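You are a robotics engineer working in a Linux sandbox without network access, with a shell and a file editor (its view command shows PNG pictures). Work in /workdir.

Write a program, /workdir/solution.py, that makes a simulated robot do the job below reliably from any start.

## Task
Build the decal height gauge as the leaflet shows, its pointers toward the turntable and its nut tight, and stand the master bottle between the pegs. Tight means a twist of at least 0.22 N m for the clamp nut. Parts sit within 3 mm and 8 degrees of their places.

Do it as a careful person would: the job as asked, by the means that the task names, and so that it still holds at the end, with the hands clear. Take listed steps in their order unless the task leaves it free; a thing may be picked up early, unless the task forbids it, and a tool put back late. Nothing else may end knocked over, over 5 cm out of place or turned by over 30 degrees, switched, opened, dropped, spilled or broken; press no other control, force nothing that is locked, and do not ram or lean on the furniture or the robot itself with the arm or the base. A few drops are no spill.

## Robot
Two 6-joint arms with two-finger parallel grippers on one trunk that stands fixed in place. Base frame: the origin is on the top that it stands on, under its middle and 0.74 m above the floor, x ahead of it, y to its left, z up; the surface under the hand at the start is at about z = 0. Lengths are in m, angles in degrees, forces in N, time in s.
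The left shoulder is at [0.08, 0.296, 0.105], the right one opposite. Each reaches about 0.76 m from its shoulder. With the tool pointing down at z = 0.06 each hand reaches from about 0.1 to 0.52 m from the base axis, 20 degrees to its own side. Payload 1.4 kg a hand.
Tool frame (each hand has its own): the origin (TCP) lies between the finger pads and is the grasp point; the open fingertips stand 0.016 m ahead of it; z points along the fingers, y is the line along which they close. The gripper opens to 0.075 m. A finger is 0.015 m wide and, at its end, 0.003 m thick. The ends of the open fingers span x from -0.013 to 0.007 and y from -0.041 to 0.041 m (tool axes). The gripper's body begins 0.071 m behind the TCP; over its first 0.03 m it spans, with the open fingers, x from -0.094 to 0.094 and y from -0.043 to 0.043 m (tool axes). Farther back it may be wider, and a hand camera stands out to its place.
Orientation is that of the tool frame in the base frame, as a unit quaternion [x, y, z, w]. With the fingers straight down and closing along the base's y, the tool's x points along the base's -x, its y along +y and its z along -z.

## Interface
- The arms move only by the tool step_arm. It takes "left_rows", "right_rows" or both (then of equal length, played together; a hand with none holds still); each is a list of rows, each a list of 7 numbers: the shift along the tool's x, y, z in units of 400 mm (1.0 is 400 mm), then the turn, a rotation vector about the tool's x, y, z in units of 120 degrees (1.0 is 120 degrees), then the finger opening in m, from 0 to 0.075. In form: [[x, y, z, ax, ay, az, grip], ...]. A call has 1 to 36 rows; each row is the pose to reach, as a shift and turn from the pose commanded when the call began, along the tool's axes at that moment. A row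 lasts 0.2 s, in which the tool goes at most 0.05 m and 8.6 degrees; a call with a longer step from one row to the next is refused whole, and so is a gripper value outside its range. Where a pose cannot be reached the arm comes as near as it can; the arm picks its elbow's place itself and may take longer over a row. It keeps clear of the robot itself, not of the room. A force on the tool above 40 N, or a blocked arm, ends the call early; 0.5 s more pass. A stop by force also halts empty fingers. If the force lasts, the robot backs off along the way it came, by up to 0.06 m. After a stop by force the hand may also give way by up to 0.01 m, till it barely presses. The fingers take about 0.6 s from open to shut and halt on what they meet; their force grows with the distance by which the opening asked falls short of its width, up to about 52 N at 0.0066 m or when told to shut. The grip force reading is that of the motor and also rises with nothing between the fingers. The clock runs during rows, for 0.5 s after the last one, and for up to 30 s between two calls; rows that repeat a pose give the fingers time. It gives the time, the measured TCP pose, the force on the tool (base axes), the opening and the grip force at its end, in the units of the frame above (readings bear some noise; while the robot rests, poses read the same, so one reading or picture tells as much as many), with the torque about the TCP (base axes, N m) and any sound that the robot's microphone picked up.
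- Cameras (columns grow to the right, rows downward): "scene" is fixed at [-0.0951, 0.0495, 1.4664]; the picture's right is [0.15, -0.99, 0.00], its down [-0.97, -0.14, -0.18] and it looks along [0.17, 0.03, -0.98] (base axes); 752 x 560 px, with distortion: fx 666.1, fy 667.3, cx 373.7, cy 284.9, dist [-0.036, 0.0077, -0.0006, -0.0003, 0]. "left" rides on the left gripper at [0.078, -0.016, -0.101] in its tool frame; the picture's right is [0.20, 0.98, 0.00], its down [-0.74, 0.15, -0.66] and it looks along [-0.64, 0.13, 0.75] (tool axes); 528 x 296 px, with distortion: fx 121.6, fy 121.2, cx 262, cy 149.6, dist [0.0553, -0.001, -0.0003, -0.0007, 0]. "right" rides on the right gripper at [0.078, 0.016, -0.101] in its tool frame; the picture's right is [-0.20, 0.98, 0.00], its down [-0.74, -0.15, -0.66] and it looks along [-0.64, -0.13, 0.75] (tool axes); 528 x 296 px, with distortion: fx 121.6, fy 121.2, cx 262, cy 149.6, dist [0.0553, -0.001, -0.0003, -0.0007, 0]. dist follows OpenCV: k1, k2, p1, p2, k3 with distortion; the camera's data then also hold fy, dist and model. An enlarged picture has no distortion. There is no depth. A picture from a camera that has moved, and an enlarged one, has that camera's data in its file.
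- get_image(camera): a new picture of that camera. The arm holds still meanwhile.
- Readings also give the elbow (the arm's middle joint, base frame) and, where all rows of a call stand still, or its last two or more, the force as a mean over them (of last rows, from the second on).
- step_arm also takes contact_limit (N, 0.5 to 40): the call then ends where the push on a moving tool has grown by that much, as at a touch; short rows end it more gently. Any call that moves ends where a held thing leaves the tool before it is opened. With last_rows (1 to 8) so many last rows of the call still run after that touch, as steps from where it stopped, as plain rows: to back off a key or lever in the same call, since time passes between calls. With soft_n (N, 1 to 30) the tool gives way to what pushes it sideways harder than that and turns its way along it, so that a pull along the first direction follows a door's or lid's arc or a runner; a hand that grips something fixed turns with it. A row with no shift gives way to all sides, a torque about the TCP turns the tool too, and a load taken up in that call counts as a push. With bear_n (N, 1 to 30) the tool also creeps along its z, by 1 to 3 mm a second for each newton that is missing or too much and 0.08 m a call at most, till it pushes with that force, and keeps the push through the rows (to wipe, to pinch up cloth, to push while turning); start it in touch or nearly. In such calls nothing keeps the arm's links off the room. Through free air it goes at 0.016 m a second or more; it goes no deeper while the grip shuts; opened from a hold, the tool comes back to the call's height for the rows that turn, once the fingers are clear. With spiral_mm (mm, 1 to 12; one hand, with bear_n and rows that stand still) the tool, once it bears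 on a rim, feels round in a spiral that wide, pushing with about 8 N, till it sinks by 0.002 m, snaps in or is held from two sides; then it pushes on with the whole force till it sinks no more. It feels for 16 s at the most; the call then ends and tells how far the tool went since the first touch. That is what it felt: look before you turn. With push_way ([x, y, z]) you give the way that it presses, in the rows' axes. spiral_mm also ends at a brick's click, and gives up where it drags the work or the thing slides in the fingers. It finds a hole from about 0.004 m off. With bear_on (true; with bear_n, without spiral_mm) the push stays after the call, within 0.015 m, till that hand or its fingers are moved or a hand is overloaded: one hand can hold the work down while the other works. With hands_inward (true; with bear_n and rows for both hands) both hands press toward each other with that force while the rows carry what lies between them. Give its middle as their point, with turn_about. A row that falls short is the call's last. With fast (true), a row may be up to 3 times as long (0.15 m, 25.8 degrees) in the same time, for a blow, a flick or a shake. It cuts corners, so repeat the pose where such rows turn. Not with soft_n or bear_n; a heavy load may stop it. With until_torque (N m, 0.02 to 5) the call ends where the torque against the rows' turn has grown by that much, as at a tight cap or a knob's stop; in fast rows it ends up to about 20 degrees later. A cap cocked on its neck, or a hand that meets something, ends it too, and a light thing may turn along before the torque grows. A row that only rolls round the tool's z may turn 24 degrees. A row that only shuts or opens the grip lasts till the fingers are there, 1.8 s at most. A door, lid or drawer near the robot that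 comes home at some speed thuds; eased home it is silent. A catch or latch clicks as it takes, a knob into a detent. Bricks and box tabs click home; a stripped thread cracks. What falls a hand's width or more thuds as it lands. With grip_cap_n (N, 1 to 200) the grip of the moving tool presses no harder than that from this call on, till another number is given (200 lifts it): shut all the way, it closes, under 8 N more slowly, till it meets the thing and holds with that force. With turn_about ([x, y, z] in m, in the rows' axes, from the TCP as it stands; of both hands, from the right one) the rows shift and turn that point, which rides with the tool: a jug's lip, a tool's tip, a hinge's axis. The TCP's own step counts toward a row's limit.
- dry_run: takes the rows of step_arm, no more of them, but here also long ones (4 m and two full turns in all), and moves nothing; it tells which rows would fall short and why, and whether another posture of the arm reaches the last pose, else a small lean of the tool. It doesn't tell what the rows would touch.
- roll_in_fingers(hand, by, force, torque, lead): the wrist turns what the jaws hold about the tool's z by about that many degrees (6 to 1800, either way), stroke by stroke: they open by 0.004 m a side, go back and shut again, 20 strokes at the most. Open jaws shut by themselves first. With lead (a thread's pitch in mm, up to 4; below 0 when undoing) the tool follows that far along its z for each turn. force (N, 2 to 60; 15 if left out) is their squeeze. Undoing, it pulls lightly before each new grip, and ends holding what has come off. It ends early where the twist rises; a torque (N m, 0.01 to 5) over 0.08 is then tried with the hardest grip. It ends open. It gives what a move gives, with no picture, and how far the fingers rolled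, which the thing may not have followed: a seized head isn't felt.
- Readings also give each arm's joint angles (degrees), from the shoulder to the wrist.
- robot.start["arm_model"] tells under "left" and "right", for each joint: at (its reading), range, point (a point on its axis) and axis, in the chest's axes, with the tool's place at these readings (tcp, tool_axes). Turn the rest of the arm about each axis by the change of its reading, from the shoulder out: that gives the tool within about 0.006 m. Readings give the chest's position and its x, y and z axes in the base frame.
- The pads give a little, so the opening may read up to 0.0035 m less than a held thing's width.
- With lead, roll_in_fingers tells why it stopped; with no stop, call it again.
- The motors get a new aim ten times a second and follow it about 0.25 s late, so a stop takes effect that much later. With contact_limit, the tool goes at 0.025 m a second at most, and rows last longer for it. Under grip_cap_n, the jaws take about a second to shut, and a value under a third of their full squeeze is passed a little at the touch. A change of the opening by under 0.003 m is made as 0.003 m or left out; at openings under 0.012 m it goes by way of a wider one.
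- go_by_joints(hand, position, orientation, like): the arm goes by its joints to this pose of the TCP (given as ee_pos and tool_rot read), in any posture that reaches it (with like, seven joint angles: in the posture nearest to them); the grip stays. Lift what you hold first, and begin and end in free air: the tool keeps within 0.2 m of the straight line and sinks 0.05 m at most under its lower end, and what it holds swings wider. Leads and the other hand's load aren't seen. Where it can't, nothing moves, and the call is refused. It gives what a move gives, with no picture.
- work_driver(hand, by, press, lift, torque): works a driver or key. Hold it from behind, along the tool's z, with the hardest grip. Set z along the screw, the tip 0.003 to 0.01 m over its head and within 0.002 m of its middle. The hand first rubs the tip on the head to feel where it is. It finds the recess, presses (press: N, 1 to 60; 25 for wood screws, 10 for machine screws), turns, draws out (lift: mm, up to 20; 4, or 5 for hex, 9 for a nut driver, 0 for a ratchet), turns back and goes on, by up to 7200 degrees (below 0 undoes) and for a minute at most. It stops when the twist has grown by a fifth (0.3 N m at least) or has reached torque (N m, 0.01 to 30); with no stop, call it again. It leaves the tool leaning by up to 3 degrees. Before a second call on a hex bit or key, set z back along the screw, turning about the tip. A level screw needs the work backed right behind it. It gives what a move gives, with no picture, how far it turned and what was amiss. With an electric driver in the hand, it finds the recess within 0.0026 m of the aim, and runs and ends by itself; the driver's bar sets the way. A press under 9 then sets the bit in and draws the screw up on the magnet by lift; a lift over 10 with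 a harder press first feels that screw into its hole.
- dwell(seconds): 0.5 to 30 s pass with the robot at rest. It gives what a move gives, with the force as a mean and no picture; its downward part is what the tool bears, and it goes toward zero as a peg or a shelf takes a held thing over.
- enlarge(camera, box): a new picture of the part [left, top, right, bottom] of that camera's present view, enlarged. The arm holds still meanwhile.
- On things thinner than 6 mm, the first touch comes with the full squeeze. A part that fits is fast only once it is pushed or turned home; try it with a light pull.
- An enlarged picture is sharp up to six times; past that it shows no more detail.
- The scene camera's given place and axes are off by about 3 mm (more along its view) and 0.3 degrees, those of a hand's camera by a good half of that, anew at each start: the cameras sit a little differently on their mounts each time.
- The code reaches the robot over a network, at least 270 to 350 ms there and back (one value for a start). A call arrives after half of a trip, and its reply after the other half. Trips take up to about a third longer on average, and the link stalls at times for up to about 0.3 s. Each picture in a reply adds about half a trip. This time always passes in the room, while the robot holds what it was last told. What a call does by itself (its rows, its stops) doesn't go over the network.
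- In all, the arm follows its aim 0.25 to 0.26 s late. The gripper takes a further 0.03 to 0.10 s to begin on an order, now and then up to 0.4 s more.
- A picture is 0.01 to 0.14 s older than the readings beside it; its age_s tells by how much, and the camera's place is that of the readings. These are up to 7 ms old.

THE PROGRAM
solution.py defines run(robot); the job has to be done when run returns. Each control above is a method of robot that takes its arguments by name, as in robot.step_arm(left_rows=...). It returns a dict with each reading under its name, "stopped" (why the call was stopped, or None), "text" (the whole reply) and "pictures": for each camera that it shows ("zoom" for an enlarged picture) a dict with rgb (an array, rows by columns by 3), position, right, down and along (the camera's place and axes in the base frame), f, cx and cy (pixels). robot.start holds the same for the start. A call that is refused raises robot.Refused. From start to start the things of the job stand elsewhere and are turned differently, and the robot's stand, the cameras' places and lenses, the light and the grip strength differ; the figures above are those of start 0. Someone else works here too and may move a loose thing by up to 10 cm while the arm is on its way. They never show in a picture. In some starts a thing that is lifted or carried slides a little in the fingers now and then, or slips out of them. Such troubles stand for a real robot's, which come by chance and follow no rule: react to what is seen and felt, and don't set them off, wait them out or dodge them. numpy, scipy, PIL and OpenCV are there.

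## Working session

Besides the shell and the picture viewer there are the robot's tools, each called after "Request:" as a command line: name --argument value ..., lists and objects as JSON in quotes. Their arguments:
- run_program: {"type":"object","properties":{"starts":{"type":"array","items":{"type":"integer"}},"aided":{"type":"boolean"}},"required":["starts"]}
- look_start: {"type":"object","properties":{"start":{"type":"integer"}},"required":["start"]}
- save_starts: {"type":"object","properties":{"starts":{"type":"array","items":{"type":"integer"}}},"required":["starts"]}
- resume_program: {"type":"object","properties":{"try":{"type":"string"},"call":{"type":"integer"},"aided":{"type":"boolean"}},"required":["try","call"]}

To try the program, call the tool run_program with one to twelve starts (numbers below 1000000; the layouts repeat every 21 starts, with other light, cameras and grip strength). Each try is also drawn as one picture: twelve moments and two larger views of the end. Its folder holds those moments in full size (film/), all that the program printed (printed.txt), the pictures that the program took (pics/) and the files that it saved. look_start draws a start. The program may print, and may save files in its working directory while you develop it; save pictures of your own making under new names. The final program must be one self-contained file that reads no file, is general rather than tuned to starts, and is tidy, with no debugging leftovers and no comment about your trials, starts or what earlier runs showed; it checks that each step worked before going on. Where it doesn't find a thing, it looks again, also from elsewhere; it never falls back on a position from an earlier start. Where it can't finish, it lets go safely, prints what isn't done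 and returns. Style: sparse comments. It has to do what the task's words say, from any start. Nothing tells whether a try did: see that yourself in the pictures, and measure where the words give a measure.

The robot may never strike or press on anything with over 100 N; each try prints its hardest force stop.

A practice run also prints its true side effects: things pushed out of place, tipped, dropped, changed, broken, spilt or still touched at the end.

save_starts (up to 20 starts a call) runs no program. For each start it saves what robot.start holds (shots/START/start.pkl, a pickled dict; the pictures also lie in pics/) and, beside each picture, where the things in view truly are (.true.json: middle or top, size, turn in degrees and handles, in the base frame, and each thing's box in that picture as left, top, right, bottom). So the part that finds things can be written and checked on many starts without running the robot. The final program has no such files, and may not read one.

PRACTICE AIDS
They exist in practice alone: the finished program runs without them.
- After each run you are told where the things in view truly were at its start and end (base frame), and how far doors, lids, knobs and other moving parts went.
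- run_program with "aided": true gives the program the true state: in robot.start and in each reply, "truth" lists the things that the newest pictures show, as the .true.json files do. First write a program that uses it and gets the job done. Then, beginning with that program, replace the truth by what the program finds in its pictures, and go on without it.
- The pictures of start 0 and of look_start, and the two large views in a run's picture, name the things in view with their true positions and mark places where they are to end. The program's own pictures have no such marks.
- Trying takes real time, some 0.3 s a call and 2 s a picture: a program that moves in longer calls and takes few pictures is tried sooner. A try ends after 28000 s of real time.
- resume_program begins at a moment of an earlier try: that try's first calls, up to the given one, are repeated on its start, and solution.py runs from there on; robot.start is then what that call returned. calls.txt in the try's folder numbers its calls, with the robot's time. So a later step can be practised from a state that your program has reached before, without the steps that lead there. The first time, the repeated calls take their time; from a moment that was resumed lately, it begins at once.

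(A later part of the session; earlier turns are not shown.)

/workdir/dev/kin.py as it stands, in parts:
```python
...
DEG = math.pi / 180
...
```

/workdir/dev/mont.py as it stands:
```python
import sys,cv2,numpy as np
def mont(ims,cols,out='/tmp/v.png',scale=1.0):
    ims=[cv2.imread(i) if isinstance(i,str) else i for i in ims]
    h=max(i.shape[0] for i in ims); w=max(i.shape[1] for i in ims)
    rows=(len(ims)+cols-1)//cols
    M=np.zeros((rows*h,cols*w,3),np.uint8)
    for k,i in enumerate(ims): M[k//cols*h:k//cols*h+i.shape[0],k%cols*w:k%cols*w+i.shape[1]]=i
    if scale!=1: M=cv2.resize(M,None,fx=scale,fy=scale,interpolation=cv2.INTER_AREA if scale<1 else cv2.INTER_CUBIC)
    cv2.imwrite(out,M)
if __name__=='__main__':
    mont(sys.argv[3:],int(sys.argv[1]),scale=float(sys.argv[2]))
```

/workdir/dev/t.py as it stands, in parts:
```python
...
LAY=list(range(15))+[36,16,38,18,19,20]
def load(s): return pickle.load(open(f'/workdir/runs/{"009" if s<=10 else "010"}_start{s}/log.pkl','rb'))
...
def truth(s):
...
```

```bash
cd /workdir; cat src/d_model.py; cat src/e_sight.py; cat dev/t.py; cat dev/e6.py
```

```text
from c_vision import *
# ---
# What is believed about the robot and the things. One Kalman filter holds small corrections to all of it.
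# Each locate() gives a pose in the base frame and the matrix that turns the corrections into its motion.

class Belief:
    SIZE = 260

    def __init__(self):
        self.x, self.P, self.used = np.zeros(self.SIZE), np.zeros((self.SIZE, self.SIZE)), 0

    def add(self, sigma):
        part = slice(self.used, self.used + len(sigma))
        self.used = part.stop
        self.fade(part, sigma, 0)
        return part

    def fade(self, part, sigma, keep):
        self.x[part] *= keep
        self.P[part] *= keep
        self.P[:, part] *= keep
        self.P[part, part] += (1 - keep ** 2) * np.diag(np.square(sigma))

    def update(self, A, C, found):
        """Takes in a fit of the motion A x, whose covariance before it, with noise, was C."""
        PA = self.P @ A.T
        self.x += PA @ np.linalg.solve(C, found.motion)
        self.P -= PA @ np.linalg.solve(np.eye(6) + found.information @ C, found.information) @ PA.T
        self.P = (self.P + self.P.T) / 2


class Frame:
    """A pose within a parent frame, with a correction about a pivot along the parent's axes."""

    def __init__(self, belief, parent, T, sigma):
        self.belief, self.part = belief, belief.add(sigma)
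        self.attach(parent, T, sigma)

    def attach(self, parent, T, sigma, pivot=None):
        self.parent, self.pivot = parent, pose(p=T[:3, 3] if pivot is None else pivot)
        self.rest = inv(self.pivot) @ T
        self.belief.fade(self.part, sigma, 0)

    @property
    def local(self):
        return self.pivot @ twist(self.belief.x[self.part]) @ self.rest

    @property
    def pose(self):
        return self.parent.pose @ self.local if self.parent else self.local

    def locate(self):
        T, S = self.parent.locate() if self.parent else (np.eye(4), np.zeros((6, Belief.SIZE)))
        S[:, self.part] = screw(T @ self.pivot @ pose(p=self.belief.x[self.part][:3]))
        return T @ self.local, S


class Thing(Frame):
    def __init__(self, belief, name, kind):
        super().__init__(belief, None, np.eye(4), np.zeros(6))
        self.name, self.kind = name, KINDS[kind]
        self.known = self.placed = False
        self.misses = 0

    @property
    def middle(self):
        return apply(self.pose, self.kind.shape.middle)


class Camera(Frame):
    def __init__(self, belief, name, parent, picture, tool, sigma):
        U, _, V = np.linalg.svd(np.array([picture['right'], picture['down'], picture['along']], float).T)
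        super().__init__(belief, parent, inv(tool) @ pose(U @ V, picture['position']), sigma)
        self.name, self.size = name, np.array(picture['rgb'].shape[1::-1])
        self.focal = np.array([picture['f'], picture.get('fy', picture['f'])])
        self.centre, self.lens = np.array([picture['cx'], picture['cy']]), picture.get('dist', (0, 0))
        self.bench = None

    def box(self, point, zoom):
        """The part of the picture, enlarged by zoom, that has the point as near its middle as may be."""
        X = apply(inv(self.pose), point)
        x = X[:2] / max(X[2], 0.3 * norm(X))
        uv = x * (1 + self.lens[0] * (x @ x) + self.lens[1] * (x @ x) ** 2) * self.focal + self.centre
        half = self.size / zoom / 2
        uv = np.clip(uv, half, self.size - half)
        return [*(uv - half), *(uv + half)]


def row_of_balls(link, a, b, radius, count):
    return [(link, *p, radius) for p in np.linspace(a, b, count)]


def arm_balls(side):
    """Balls that fill the arm, but for its fingers: link, centre and radius."""
    lens = (87, -19 * side, -112)
    balls = [(0, 0, 0, -75, 46), (0, 20, 0, -12, 56), (2, 0, 0, 0, 58), (2, 25, 0, 55, 56), (3, 0, 0, 0, 46),
             (3, 38, 0, 40, 40), (3, 74, 0, 62, 45), (5, *lens, 19)]
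    balls += row_of_balls(1, (0, 0, 45), (0, 0, 225), 44, 6) + row_of_balls(2, (70, 0, 60), (210, 0, 60), 42, 5)
    balls += row_of_balls(4, (-12, 0, 0), (66, 0, 0), 33, 4) + row_of_balls(5, (-8, 0, -123), lens, 8, 9)[:-1]
    for y in (-34, -17, 0, 17, 34):
        balls += row_of_balls(5, (-86, y, -71), (-1, y, -71), 14, 6)
    return np.array(balls)


def finger_points():
    corners = FINGER_RINGS[:, [0, 1, 2, 3, 0]]
    points = []
    for z in (16, 12, 7, 2, -4, -11, -19, -28, -38, -49, -60):
        ring_ = np.array([[np.interp(z, FINGER[:, 0], corners[:, i, k]) for k in range(3)] for i in range(5)])
        for a, b in zip(ring_, ring_[1:]):
            points += list(np.linspace(a, b, int(norm(b - a) / (6 + (16 - z) / 5)) + 1, endpoint=False))
    return np.array(points) * MM


FINGER_POINTS = finger_points()
POST = np.array(row_of_balls(0, (0, 0, 110), (-157, 0, 547), 27, 16) + [(0, -150, 0, 610, 45), (0, -120, 0, 680, 85),
                                                                        (0, 0, 0, 70, 50), (0, 0, 0, 20, 58)])[:, 1:] * MM


class ArmModel:
    """An arm as it truly stands: its readings, corrected for its mounting, joint offsets, play and sag."""
    DRIFT = np.array([0.1, 0.1, 0.12, 0.15, 0.15, 0.2]) * DEG

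    def __init__(self, belief, hand, start):
        self.belief, self.hand, self.side = belief, hand, SIDE[hand]
        self.low = np.array([-160.5 - 12.5 * self.side, -88, -88, -88, -88, -118]) * DEG
        self.high = np.array([160.5 - 12.5 * self.side, 118, 85, 88, 88, 118]) * DEG
        self.origin = shift(0.06, 0.3 * self.side, 0.105)
        self.root = Frame(belief, None, self.origin, spread(4, 1.0))
        self.zeros = belief.add(np.array([0.3, 1.3, 1.3, 1.5, 1.5, 1.5]) * DEG)
        self.play = belief.add(np.array([0.15, 0.1, 0.1, 0.15, 0.2, 0.3]) * DEG)
        self.sag = belief.add(np.array([0, 0.1, 0.15, 0.4, 0.5, 0]) * DEG)
        self.drift = belief.add(self.DRIFT)
        self.q, self.lean, self.payload, self.cached = self.joints_of(start), np.zeros(6), 0.0, None
        self.gap = start[hand + '_finger_gap']
        self.camera = Camera(belief, hand, self, start['pictures'][hand], self.read_pose(start),
                             spread((2, 2, 4), 0.25))
        self.fingers = Frame(belief, self, np.eye(4), spread((0.5, 0.1, 0.5), 0.1))
        balls = arm_balls(self.side)
        self.ball_links, self.ball_places, self.radii = balls[:, 0].astype(int), balls[:, 1:4] * MM, balls[:, 4] * MM

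    def read_pose(self, reply):
        return pose(from_quaternion(reply[self.hand + '_tool_rot']), reply[self.hand + '_ee_pos'])

    def joints_of(self, reply):
        """The joint angles that best agree with all that a reply tells of the arm."""
        r, s = reply[self.hand + '_joint angles'], self.side
        q = np.array([-s * r[0], r[1], r[3] - 90, r[4], s * (r[5] - 90), -s * r[6]]) * DEG
        frames, T = self.origin @ links(q), self.read_pose(reply)
        J, elbow = jacobian(frames, frames[5, :3, 3]), jacobian(frames, frames[2, :3, 3])[:3] * [1, 1, 0, 0, 0, 0]
        miss = np.concatenate([T[:3, 3] - frames[5, :3, 3], rotvec(T[:3, :3] @ frames[5, :3, :3].T),
                               reply[self.hand + '_elbow'] - frames[2, :3, 3], np.zeros(6)])
        weight = 1 / np.repeat([1e-4, 1e-3, 1.5e-4, 8e-4], [3, 3, 3, 6])
        return q + np.linalg.lstsq(np.vstack([J, elbow, np.eye(6)]) * weight[:, None], miss * weight, rcond=None)[0]

    def kept(self, q):
        return 0.97 * math.exp(-norm(q - self.q) / (25 * DEG))

    def take_reading(self, reply):
        q = self.joints_of(reply)
        if norm(q - self.q) > 0.1 * DEG:
            self.belief.fade(self.drift, self.DRIFT, self.kept(q))
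        self.q, self.gap = q, reply[self.hand + '_finger_gap']

    def loads(self, q):
        """The moments of the arm's weight about its joints."""
        frames = links(q)
        centres = frames[2, :3, 3], frames[3, :3, 3], apply(frames[5], (-0.04, 0, -0.11)), frames[5, :3, 3]
        return sum(-weight * jacobian(frames, centre)[2] * (np.arange(6) <= last) for centre, weight, last
                   in zip(centres, (10, 7, 10, self.payload), (1, 2, 5, 5)))

    def offsets(self, q, lean, kept=1.0):
        x = self.belief.x
        return x[self.zeros] + x[self.play] * lean + x[self.sag] * self.loads(q) + x[self.drift] * kept

    @property
    def frames(self):
        key = self.q.tobytes(), self.lean.tobytes(), self.belief.x.tobytes()
        if self.cached is None or self.cached[0] != key:
            self.cached = key, self.root.pose @ links(self.q + self.offsets(self.q, self.lean)), self.loads(self.q)
        return self.cached[1]

    @property
    def pose(self):
        return self.frames[5]

    def locate(self):
        S, J = self.root.locate()[1], jacobian(self.frames, np.zeros(3))
        S[:, self.zeros] = S[:, self.drift] = J
        S[:, self.play], S[:, self.sag] = J * self.lean, J * self.cached[2]
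        return self.pose, S

    def balls(self, frames):
        T = frames[..., self.ball_links, :3, :]
        return (T[..., :3] @ self.ball_places[..., None])[..., 0] + T[..., 3]

    def finger_poses(self):
        return [(FINGERS[side], self.fingers.pose @ shift(y=side * self.gap / 2)) for side in (1, -1)]
from d_model import *
# ---
STACK = [f'{colour} {part}' for colour in SPACERS for part in ('spacer', 'pointer')]
PEGS = [f'peg {k + 1}' for k in range(4)]
ORDER = ['bush', 'bearing', 'cross', *PEGS, 'column', *STACK, 'washer', 'nut', 'bottle']
FIXTURES = ['plate', 'leaflet', 'rack', 'holder']
BENCH = np.array([(-0.6, -0.44), (0.61, 0.37)])  # Its top, seen from the plate that is screwed to it.


class Sight:
    """Finds things in pictures and keeps track of them."""

    def __init__(self, robot, make_arm):
        self.robot, self.belief = robot, Belief()
        self.arms = [make_arm(self.belief, hand, robot.start) for hand in SIDE]
        self.scene = Camera(self.belief, 'scene', None, robot.start['pictures']['scene'], np.eye(4),
                            spread((3, 3, 6), 0.3))
        self.things = {name: Thing(self.belief, name, name.rstrip(' 1234')) for name in FIXTURES + ORDER}
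        self.plate = self.things['plate']

    def known(self):
        return [thing for thing in self.things.values() if thing.known]

    def screens(self, view, but=None, posed=None):
        shapes = [(thing.kind.shape, thing.pose) for thing in self.known() if thing is not but and not thing.misses]
        balls = [POST]
        for arm in self.arms:
            own = arm.camera is view.camera
            shapes += [pair for pair in arm.finger_poses() if pair[0] is not but or not own] + [(PALM, arm.pose)] * own
            balls.append(np.c_[arm.balls(arm.frames), arm.radii][(arm.ball_links < 5) | (not own)])
        balls, eye = np.concatenate(balls), inv(view.camera.pose)
        return Screens([(shape, eye @ T) for shape, T in shapes], apply(eye, balls[:, :3]), balls[:, 3])

    def measure(self, view, shape, T, S, screens, doubt=np.zeros((6, 6))):
        """Fits a shape that stands at T; gives the fit with what the filter needs to take it in."""
        eye, S_eye = view.camera.locate()
        A = screw(inv(T)) @ (S - S_eye)
        T = inv(eye) @ T
        ray = apply(T, shape.middle)
        grain = 1 / (2 * shape.radius * view.f / norm(ray))
        noise = np.diag(np.square(spread(0.08 + 0.15 * norm(ray) / view.f / MM, 0.1 + 0.5 * grain / DEG)))
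        noise[:3, :3] += np.outer(*[ray @ T[:3, :3] * (0.5 * grain + 0.001)] * 2)
        about = screw(pose(p=shape.middle))
        C = A @ self.belief.P @ A.T + about @ noise @ about.T + doubt
        return fit(view, shape, T, C, screens), A, C

    def track(self, view, thing):
        """Corrects the belief by what the view shows of a thing. True if seen, False if it should be and is not."""
        shape, (T, S) = thing.kind.shape, thing.locate()
        X = apply(inv(view.camera.pose) @ T, shape.skin)
        if not view.shows(X).any() or shape.radius * view.f / norm(X.mean(0)) < 9:
            return None
        found, A, C = self.measure(view, shape, T, S, self.screens(view, thing))
        view.cache[thing.name] = found
        if found is None or found.share < 0.25:
            return None
        if found.score < 0.42:
            return False if found.share > 0.7 and found.score < 0.3 else None
        self.belief.update(A, C, found)
        return True
import sys,pickle,glob,json,time,types
sys.path.insert(0,'/workdir/src'); sys.path.insert(0,'/workdir/dev')
from mont import mont
import importlib
_last=sorted(glob.glob('/workdir/src/[a-z]_*.py'))[-1].split('/')[-1][:-3]
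globals().update({k:v for k,v in vars(importlib.import_module(_last)).items() if not k.startswith('__')})
np.set_printoptions(precision=2,suppress=True,linewidth=190)
LAY=list(range(15))+[36,16,38,18,19,20]
def load(s): return pickle.load(open(f'/workdir/runs/{"009" if s<=10 else "010"}_start{s}/log.pkl','rb'))
def start(s): return pickle.load(open(f'/workdir/shots/{s}/start.pkl','rb'))
KN={'bronze bush':'bush','thrust bearing':'bearing','turntable cross':'cross','centring peg':'peg','square column':'column','thick washer':'washer'}
def truth(s):
    out=[]
    for f in sorted(glob.glob(f'/workdir/shots/{s}/pics/*.true.json')):
        for t in json.load(open(f))['things']:
            if not any(t['name']==u['name'] and np.allclose(t['centre'],u['centre'],atol=0.003) for u in out): out.append(t)
    res={}; n=0
    for t in out:
        k=KN.get(t['name'],t['name']); yaw=t['yaw']*DEG; p=np.array([*t['centre'][:2],t['foot_top_z'][0]]); T=None
        if 'pointer' in k: yaw+=np.pi; p[:2]-=0.0245*np.array([np.cos(yaw),np.sin(yaw)])
        if k=='cross': yaw+=np.pi/4
        if k not in KINDS: continue
        T=pose(turns(2,yaw),p)
        if t['tilt']>30: T=shift(*p[:2],0)@spin(yaw)@KINDS[k].rests[1]
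        if k=='peg': n+=1; k=f'peg {n}'
        res[k]=T
    return res
def plate_of(s):
    P={0:(0.295,0.2255,90),5:(0.37,-0.005,180),8:(0.195,0.23,90),18:(0.188,-0.124,135)}
    for k in (1,9,13,14,36,38): P[k]=(0.295,0.23,90)
    for k in (7,11,12,16,19): P[k]=(0.295,-0.17,90)
    for k in (2,3,4,6,10,20): P[k]=(0.371,0.1656,45)
    x,y,a=P[s]; return pose(turns(2,a*DEG),(x,y,0))
def overlay(W,view,s=1,balls=False,names=False):
    im=cv2.resize(np.ascontiguousarray(view.rgb[...,::-1]),None,fx=s,fy=s,interpolation=cv2.INTER_CUBIC); eye=inv(view.camera.pose)
    items=[(t.kind.shape,t.pose,t) for t in W.known()]
    for a in W.arms: items+=[(sh,T,sh) for sh,T in a.finger_poses() if a.camera is view.camera]
    for sh,T,t in items:
        o=Outline(view,sh,eye@T,W.screens(view,t))
        for p in view.pixels(apply(eye@T,o.P)): cv2.circle(im,tuple(np.round(((p+0.5)*s-0.5)*16).astype(int).tolist()),8,(0,255,255),-1,cv2.LINE_AA,4)
        if names and len(o.P) and hasattr(t,'name'): cv2.putText(im,t.name,tuple((view.pixels(apply(eye@T,sh.middle))*s+[8,0]).astype(int).tolist()),0,0.4,(255,255,255),1,cv2.LINE_AA)
    if balls:
        sc=W.screens(view)
        for c,r in zip(sc.centres,sc.radii):
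            if c[2]>0.1: cv2.circle(im,tuple((view.pixels(c)*s).astype(int).tolist()),int(r/c[2]*view.f*s),(255,0,255),1,cv2.LINE_AA)
    return im
def views_of(W,l):
    for a in W.arms: a.take_reading(l[0]['r'])
    cams={'scene':W.scene,'left':W.arms[0].camera,'right':W.arms[1].camera}
    return [View(e['r']['pictures']['zoom'],cams[e['cam']]) for e in l[2:]]
def run(robot):
    L=Lab(robot)
    rows={}
    for h in ('left','right'):
        a0=L.q(h); T0=L.read(h); C=inv(T0); rr=[]; t=0
        side=rz(a0[0])[:,1]
        for i in list(range(1,11))+[10,10]:
            p=T0[:3,3].copy(); p[2]+=(max(0.31,p[2])-p[2])*i/10
            while True:
                T=pose(rot(-side*t)@T0[:3,:3],p); a=ik(h,T,a0)
                if a[3]<max(85*DEG,a0[3])+1e-3: break
                t+=0.5*DEG
            D=C@T
            rr.append([*map(float,D[:3,3]/0.4),*map(float,rotvec(D[:3,:3])/(120*DEG)),0.075])
        print(h,t/DEG,a/DEG)
        rows[h+'_rows']=rr
    L.rec('rows',robot.step_arm(**rows))
    L.rec('img',robot.get_image(camera='scene'),cam='scene')
    W,H=752,560; z=2.6
    for j in range(3):
        for i in range(3):
            u,v=i*(W-W/z)/2,j*(H-H/z)/2
            L.rec('img',robot.enlarge(camera='scene',box=[u,v,u+W/z,v+H/z]),cam='scene')
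    for h in ('left','right'):
        L.rec('img',robot.enlarge(camera=h,box=[0,0,528,296]),cam=h)
        for box in ([132,74,396,222],[132,0,396,148]):
            L.rec('img',robot.enlarge(camera=h,box=box),cam=h)
    L.save()
```

View /workdir/start0/pics/000_scene.png

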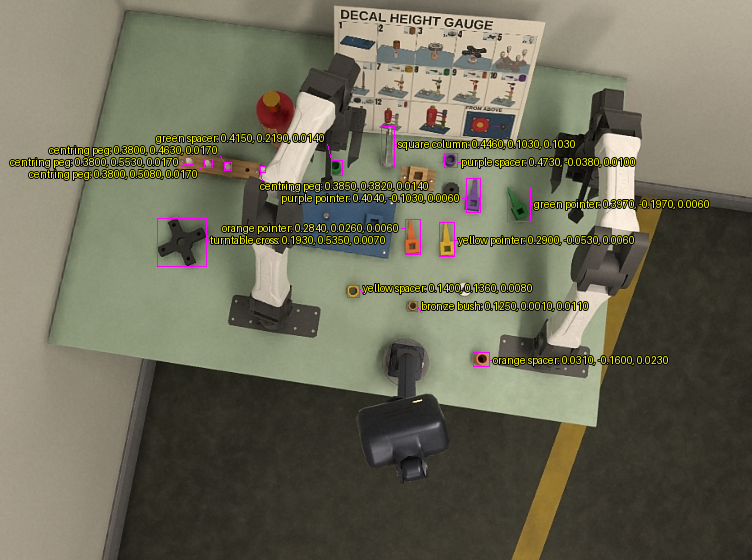

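```bash
cd /workdir; ls dev; cat dev/colours.py; cat dev/mont.py; cat solution.py | head -150; ls shots; ls runs | head -80
```

```text
bundle.py
colours.pkl
colours.py
data.py
dbg.py
e1.py
e2.py
e3.py
e4.py
e5.py
e6.py
kin.py
meas.py
mesh.py
mont.py
shapes.py
t.py
true.pkl
vis.py
x0.py
from t import *
rows={}; t0=time.time()
for s in LAY:
    W=Sight(types.SimpleNamespace(start=start(s)),ArmModel); V=views_of(W,load(s)); P=plate_of(s)
    tr=truth(s); tr.update(plate=P,rack=P@shift(0.3055,-0.085),holder=P@shift(-0.15,-0.125))
    for n,T in tr.items():
        W.things[n].attach(None,T,spread((.7,.7,.2),(.2,.2,1))); W.things[n].known=True
    W.things['leaflet'].attach(None,P@shift(-0.128,-0.237),spread((30,30,.2),(.2,.2,2))); W.things['leaflet'].known=True
    for cam in (W.scene,W.arms[0].camera,W.arms[1].camera):
        vs=[v for v in V if v.camera is cam]; acc=[]; ben=[]
        for v in vs:
            for t in W.known():
                if W.track(v,t):
                    T=inv(cam.pose)@t.pose; X=apply(T,t.kind.shape.skin); ok=v.shows(X)&((t.kind.shape.skin_normals@T[:3,:3].T*X).sum(1)<-0.3*norm(X))
                    ok[ok]=~W.screens(v,t).hide(X[ok])
                    if ok.sum()>10 and t.kind.shape.radius*v.f/norm(X.mean(0))>10: acc.append((t,sample(v.logs(1.0),v.pixels(X[ok])[None])[0],v.cache[t.name].score))
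            g=np.stack(np.meshgrid(np.linspace(-.55,.55,40),np.linspace(-.2,.33,20),[0]),-1).reshape(-1,3); X=apply(inv(cam.pose)@P,g); X=X[v.shows(X)]
            if len(X): X=X[~W.screens(v).hide(X)]
            if len(X): ben.append(sample(v.logs(1.0),v.pixels(X)[None])[0])
        if not ben: continue
        b=np.median(np.concatenate(ben),0); rows.setdefault('bench',[]).append((s,cam.name,b,np.concatenate(ben)[::5],0))
        for t,L,sc in acc: rows.setdefault(t.name.rstrip(' 1234'),[]).append((s,cam.name,b,L,sc))
    print(s,(inv(P)@W.things['leaflet'].pose)[:2,3]*1000,round(yaw_of(inv(P)@W.things['leaflet'].pose)/DEG,1),[np.exp(r[2]).round()-30 for r in rows['bench'] if r[0]==s],round(time.time()-t0))
    if s in (11,19): 
        for k in (1,4): cv2.imwrite(f'/tmp/o{s}_{k}.png',overlay(W,V[k],1,True))
pickle.dump(rows,open('colours.pkl','wb'))
import sys,cv2,numpy as np
def mont(ims,cols,out='/tmp/v.png',scale=1.0):
    ims=[cv2.imread(i) if isinstance(i,str) else i for i in ims]
    h=max(i.shape[0] for i in ims); w=max(i.shape[1] for i in ims)
    rows=(len(ims)+cols-1)//cols
    M=np.zeros((rows*h,cols*w,3),np.uint8)
    for k,i in enumerate(ims): M[k//cols*h:k//cols*h+i.shape[0],k%cols*w:k%cols*w+i.shape[1]]=i
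    if scale!=1: M=cv2.resize(M,None,fx=scale,fy=scale,interpolation=cv2.INTER_AREA if scale<1 else cv2.INTER_CUBIC)
    cv2.imwrite(out,M)
if __name__=='__main__':
    mont(sys.argv[3:],int(sys.argv[1]),scale=float(sys.argv[2]))
import math
import time

import cv2
import numpy as np
from scipy.spatial.transform import Rotation

EX, EY, EZ = np.eye(3)
DEG = math.pi / 180
SIDE = {'left': 1.0, 'right': -1.0}


def rot(v):
    return cv2.Rodrigues(np.asarray(v, float).reshape(3))[0]


def rotvec(R):
    return Rotation.from_matrix(R).as_rotvec()


def rx(a):
    c, s = math.cos(a), math.sin(a)
    return np.array([[1, 0, 0], [0, c, -s], [0, s, c]])


def ry(a):
    c, s = math.cos(a), math.sin(a)
    return np.array([[c, 0, s], [0, 1, 0], [-s, 0, c]])


def rz(a):
    c, s = math.cos(a), math.sin(a)
    return np.array([[c, -s, 0], [s, c, 0], [0, 0, 1]])


def pose(R=None, p=(0, 0, 0)):
    T = np.eye(4)
    if R is not None:
        T[:3, :3] = R
    T[:3, 3] = p
    return T


def inv(T):
    return pose(T[:3, :3].T, -T[:3, :3].T @ T[:3, 3])


def apply(T, P):
    return np.asarray(P) @ T[:3, :3].T + T[:3, 3]


def wrap(a, period=2 * math.pi):
    return (a + period / 2) % period - period / 2


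def unit(v):
    return v / np.linalg.norm(v)


TOOL_AXES = np.array([[0, 0, 1], [0, 1, 0], [-1, 0, 0.0]])
UPPER, FORE, FORE_UP, WRIST, HAND, HAND_OFF = 0.264, 0.245, 0.06, 0.074, 0.1663, 0.044
FORE_LEN, FORE_ANGLE = math.hypot(FORE, FORE_UP), math.atan2(FORE_UP, FORE)


def limits(hand):
    lo = np.array([-173 if hand == 'left' else -148, -88, -88, -88, -88, -118]) * DEG
    hi = np.array([148 if hand == 'left' else 173, 118, 85, 88, 88, 118]) * DEG
    return lo, hi


def from_reading(hand, q):
    s = SIDE[hand]
    return np.array([-s * q[0], q[1], q[3] - 90, q[4], s * (q[5] - 90), -s * q[6]]) * DEG


def to_reading(hand, a):
    s = SIDE[hand]
    a = np.asarray(a) / DEG
    return [float(v) for v in (-s * a[0], a[1], 0, a[2] + 90, a[3], s * a[4] + 90, -s * a[5])]


def chain(hand, a):
    """The tool's pose, with a point on each joint's axis and that axis."""
    R = rz(a[0])
    p0 = np.array([0.06, 0.3 * SIDE[hand], 0.105])
    side = R[:, 1]
    p1 = p0 + 0.02 * R[:, 0]
    p2 = p1 + UPPER * (R @ ry(a[1]))[:, 2]
    p3 = p2 + R @ ry(a[1] + a[2]) @ [FORE, 0, FORE_UP]
    R4 = R @ ry(a[1] + a[2] + a[3])
    p4 = p3 + WRIST * R4[:, 0]
    R6 = R4 @ rz(a[4]) @ rx(a[5])
    T = pose(R6 @ TOOL_AXES, p4 + R6 @ [HAND, 0, -HAND_OFF])
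    return T, np.array([p0, p1, p2, p3, p4, p4]), np.array([EZ, side, side, side, R4[:, 2], R6[:, 0]])


def fk(hand, a):
    return chain(hand, a)[0]


def jacobian(hand, a):
    T, P, A = chain(hand, a)
    return np.vstack([np.cross(A, T[:3, 3] - P).T, A.T])


def ik(hand, T, near=None):
    """Joint angles for a pose, whatever their limits; None where it is out of reach."""
    R = T[:3, :3]
    w = T[:3, 3] - HAND * R[:, 2] - HAND_OFF * R[:, 0] - [0.06, 0.3 * SIDE[hand], 0.105]
    a0, out = math.atan2(w[1], w[0]), math.hypot(w[0], w[1])
    if near is not None and abs(wrap(a0 - near[0])) > math.pi / 2:
        a0, out = wrap(a0 + math.pi), -out
    M = rz(-a0) @ R @ TOOL_AXES.T
    a4 = math.asin(max(-1, min(1, M[1, 0])))
    pitch = wrap(math.atan2(-M[2, 0], M[0, 0]) - math.pi / 4) + math.pi / 4
    a5 = math.atan2(-M[1, 2], M[1, 1])
    r = out - 0.02 - WRIST * math.cos(pitch)
    z = w[2] + WRIST * math.sin(pitch)
    d = math.hypot(r, z)
    if not 0.05 < d < UPPER + FORE_LEN:
        return None
    a1 = math.atan2(r, z) - math.acos((UPPER ** 2 + d * d - FORE_LEN ** 2) / (2 * UPPER * d))
    a12 = FORE_ANGLE - math.atan2(z - UPPER * math.cos(a1), r - UPPER * math.sin(a1))
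    return np.array([a0, a1, a12 - a1, pitch - a12, a4, a5])


def tool_rotation(heading, tilt=0.0):
    """Fingers down, closing across the heading, their tips leaning that way by the tilt."""
    return rz(heading) @ ry(math.pi / 2 - tilt) @ TOOL_AXES


def joints_of(hand, reading):
    """Joint angles that best agree with all that a reading tells of the arm."""
    a = from_reading(hand, reading[hand + '_joint angles'])
    T, P, A = chain(hand, a)
    J = jacobian(hand, a)
    elbow = np.cross(A, P[2] - P).T * [1, 1, 0, 0, 0, 0]
    turn = rotvec(Rotation.from_quat(reading[hand + '_tool_rot']).as_matrix() @ T[:3, :3].T)
    M = np.vstack([J[:3] / 1e-4, J[3:] / 1e-3, elbow / 1.5e-4, np.eye(6) / 8e-4])
    r = np.concatenate([(reading[hand + '_ee_pos'] - T[:3, 3]) / 1e-4, turn / 1e-3,
                        (reading[hand + '_elbow'] - P[2]) / 1.5e-4, np.zeros(6)])
    return a + np.linalg.lstsq(M, r, rcond=None)[0]
import pickle, os
class Lab:
    def __init__(s, robot):
        s.r=robot; s.log=[]; s.last=robot.start; s.cmd={}; s.grip={'left':0.075,'right':0.075}
    def rec(s,kind,r,**kw):
        if 'left_ee_pos' in r: s.last=r
        s.log.append(dict(kind=kind,r=r,cmd={h:T.copy() for h,T in s.cmd.items()},state={k:v for k,v in s.last.items() if k!='pictures'},**kw)); return r
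    def read(s,h):
0
1
10
11
12
13
14
16
18
19
2
20
21
22
3
31
36
38
4
5
6
7
8
9
002_start0
004_start0
005_start11
005_start9
006_start0
006_start21
007_start0
008_start11
009_start0
009_start1
009_start10
009_start2
009_start3
009_start4
009_start5
009_start6
009_start7
009_start8
009_start9
010_start11
010_start12
010_start13
010_start14
010_start16
010_start18
010_start19
010_start20
010_start36
010_start38
```

```bash
cd /workdir/dev; cat > hs.py <<'E'
from t import *
rows=pickle.load(open('colours.pkl','rb'))
for n,rr in rows.items():
    F=[]
    for s,cam,b,L,sc in rr:
        if cam!='scene' and s%3: continue
        L=L-b; t1=L[:,0]-L[:,1]-0.09; t2=L[:,2]-L[:,1]-0.09
        F.append(np.c_[np.arctan2(t2,t1)/DEG%360,np.hypot(t1,t2),L.mean(1)][::max(1,len(L)//30)])
    F=np.concatenate(F); P=np.percentile(F,[5,20,50,80,95],axis=0)
    print(f'{n:15s} hue',P[:,0].round(),'sat',P[:,1],'shade',P[:,2])
zs={}
for s in LAY:
    tr=truth(s)
    print(s,len(tr),{k:int(round(T[2,3]*1000)) for k,T in tr.items() if T[2,3]>0.0006 and 'peg' not in k},[int(round(T[2,3]*1000)) for k,T in tr.items() if 'peg' in k], [k for k in ORDER if k not in tr and 'peg' not in k])
E
python hs.py
```

```text
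bench           hue [201. 222. 224. 227. 231.] sat [0.1  0.12 0.13 0.14 0.26] shade [-0.45 -0.12 -0.    0.08  0.16]
rack            hue [296. 304. 306. 308. 309.] sat [0.17 0.29 0.34 0.36 0.37] shade [-0.53 -0.37 -0.23 -0.16 -0.1 ]
peg             hue [267. 302. 313. 322. 330.] sat [0.03 0.03 0.05 0.08 0.11] shade [-0.16 -0.02  0.11  0.24  0.29]
leaflet         hue [112. 183. 307. 323. 339.] sat [0.02 0.03 0.04 0.1  0.33] shade [-0.53 -0.14  0.19  0.29  0.38]
column          hue [ 42. 117. 217. 229. 323.] sat [0.01 0.02 0.06 0.1  0.13] shade [-0.46 -0.35 -0.2  -0.04  0.16]
green spacer    hue [214. 215. 216. 218. 221.] sat [0.31 0.49 0.61 0.71 0.78] shade [-1.17 -0.95 -0.64 -0.47 -0.36]
green pointer   hue [215. 215. 216. 217. 219.] sat [0.38 0.57 0.67 0.75 0.8 ] shade [-0.86 -0.58 -0.4  -0.28 -0.2 ]
purple spacer   hue [62. 63. 64. 69. 76.] sat [0.22 0.34 0.49 0.59 0.65] shade [-0.93 -0.7  -0.45 -0.2  -0.08]
purple pointer  hue [61. 61. 62. 64. 71.] sat [0.27 0.52 0.63 0.69 0.73] shade [-0.67 -0.42 -0.16 -0.09  0.01]
cross           hue [ 31.  52.  91. 194. 225.] sat [0.01 0.02 0.03 0.04 0.16] shade [-1.12 -0.84 -0.78 -0.72 -0.55]
bush            hue [291. 294. 300. 305. 311.] sat [0.26 0.34 0.42 0.52 0.58] shade [-1.2  -0.96 -0.65 -0.54 -0.4 ]
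yellow spacer   hue [280. 281. 283. 284. 286.] sat [0.39 0.54 0.68 0.79 0.9 ] shade [-0.82 -0.53 -0.24 -0.03  0.05]
yellow pointer  hue [279. 281. 282. 283. 284.] sat [0.51 0.74 0.87 0.96 1.03] shade [-0.64 -0.28 -0.12 -0.07 -0.03]
orange spacer   hue [315. 318. 322. 328. 343.] sat [0.39 0.52 0.63 0.75 0.84] shade [-1.18 -0.84 -0.5  -0.3  -0.11]
orange pointer  hue [314. 318. 321. 324. 327.] sat [0.45 0.63 0.74 0.81 0.93] shade [-0.66 -0.4  -0.24 -0.17 -0.14]
bearing         hue [ 18. 221. 252. 311. 345.] sat [0.01 0.01 0.02 0.05 0.1 ] shade [-0.71 -0.41 -0.17 -0.11  0.01]
plate           hue [129. 131. 133. 135. 139.] sat [0.26 0.31 0.34 0.36 0.39] shade [-0.79 -0.54 -0.36 -0.31 -0.25]
holder          hue [293. 303. 305. 308. 311.] sat [0.24 0.31 0.34 0.36 0.37] shade [-0.77 -0.45 -0.26 -0.02  0.03]
washer          hue [ 12.  26. 171. 227. 302.] sat [0.   0.01 0.02 0.07 0.13] shade [-0.47 -0.34 -0.04  0.15  0.26]
0 16 {} [3, 3, 3, 0] ['washer', 'nut', 'bottle']
1 16 {} [0, 3, 3, 3] ['washer', 'nut', 'bottle']
2 16 {} [3, 3, 3, 3] ['washer', 'nut', 'bottle']
3 16 {} [3, 3, 3, 3] ['washer', 'nut', 'bottle']
4 16 {} [0, 3, 3, 3] ['washer', 'nut', 'bottle']
5 16 {} [3, 3, 3, 0] ['washer', 'nut', 'bottle']
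6 16 {} [3, 3, 3, 0] ['bush', 'nut', 'bottle']
7 16 {} [0, 3, 3, 3] ['washer', 'nut', 'bottle']
8 16 {'column': 16} [3, 3, 3, 3] ['washer', 'nut', 'bottle']
9 16 {} [0, 3, 3, 3] ['bearing', 'nut', 'bottle']
10 16 {'column': 16} [0, 3, 3, 3] ['washer', 'nut', 'bottle']
11 16 {} [3, 3, 3, 3] ['washer', 'nut', 'bottle']
12 16 {} [3, 3, 3] ['nut', 'bottle']
13 16 {} [3, 3, 3, 0] ['washer', 'nut', 'bottle']
14 16 {} [3, 3, 3, 0] ['washer', 'nut', 'bottle']
36 16 {} [0, 3, 3, 0] ['washer', 'nut', 'bottle']
16 16 {} [0, 3, 3, 3] ['washer', 'nut', 'bottle']
38 16 {} [3, 3, 3, 3] ['washer', 'nut', 'bottle']
18 16 {} [3, 3, 3, 3] ['washer', 'nut', 'bottle']
19 16 {} [3, 3, 3, 3] ['washer', 'nut', 'bottle']
20 16 {} [0, 3, 3, 7] ['bush', 'nut', 'bottle']
```

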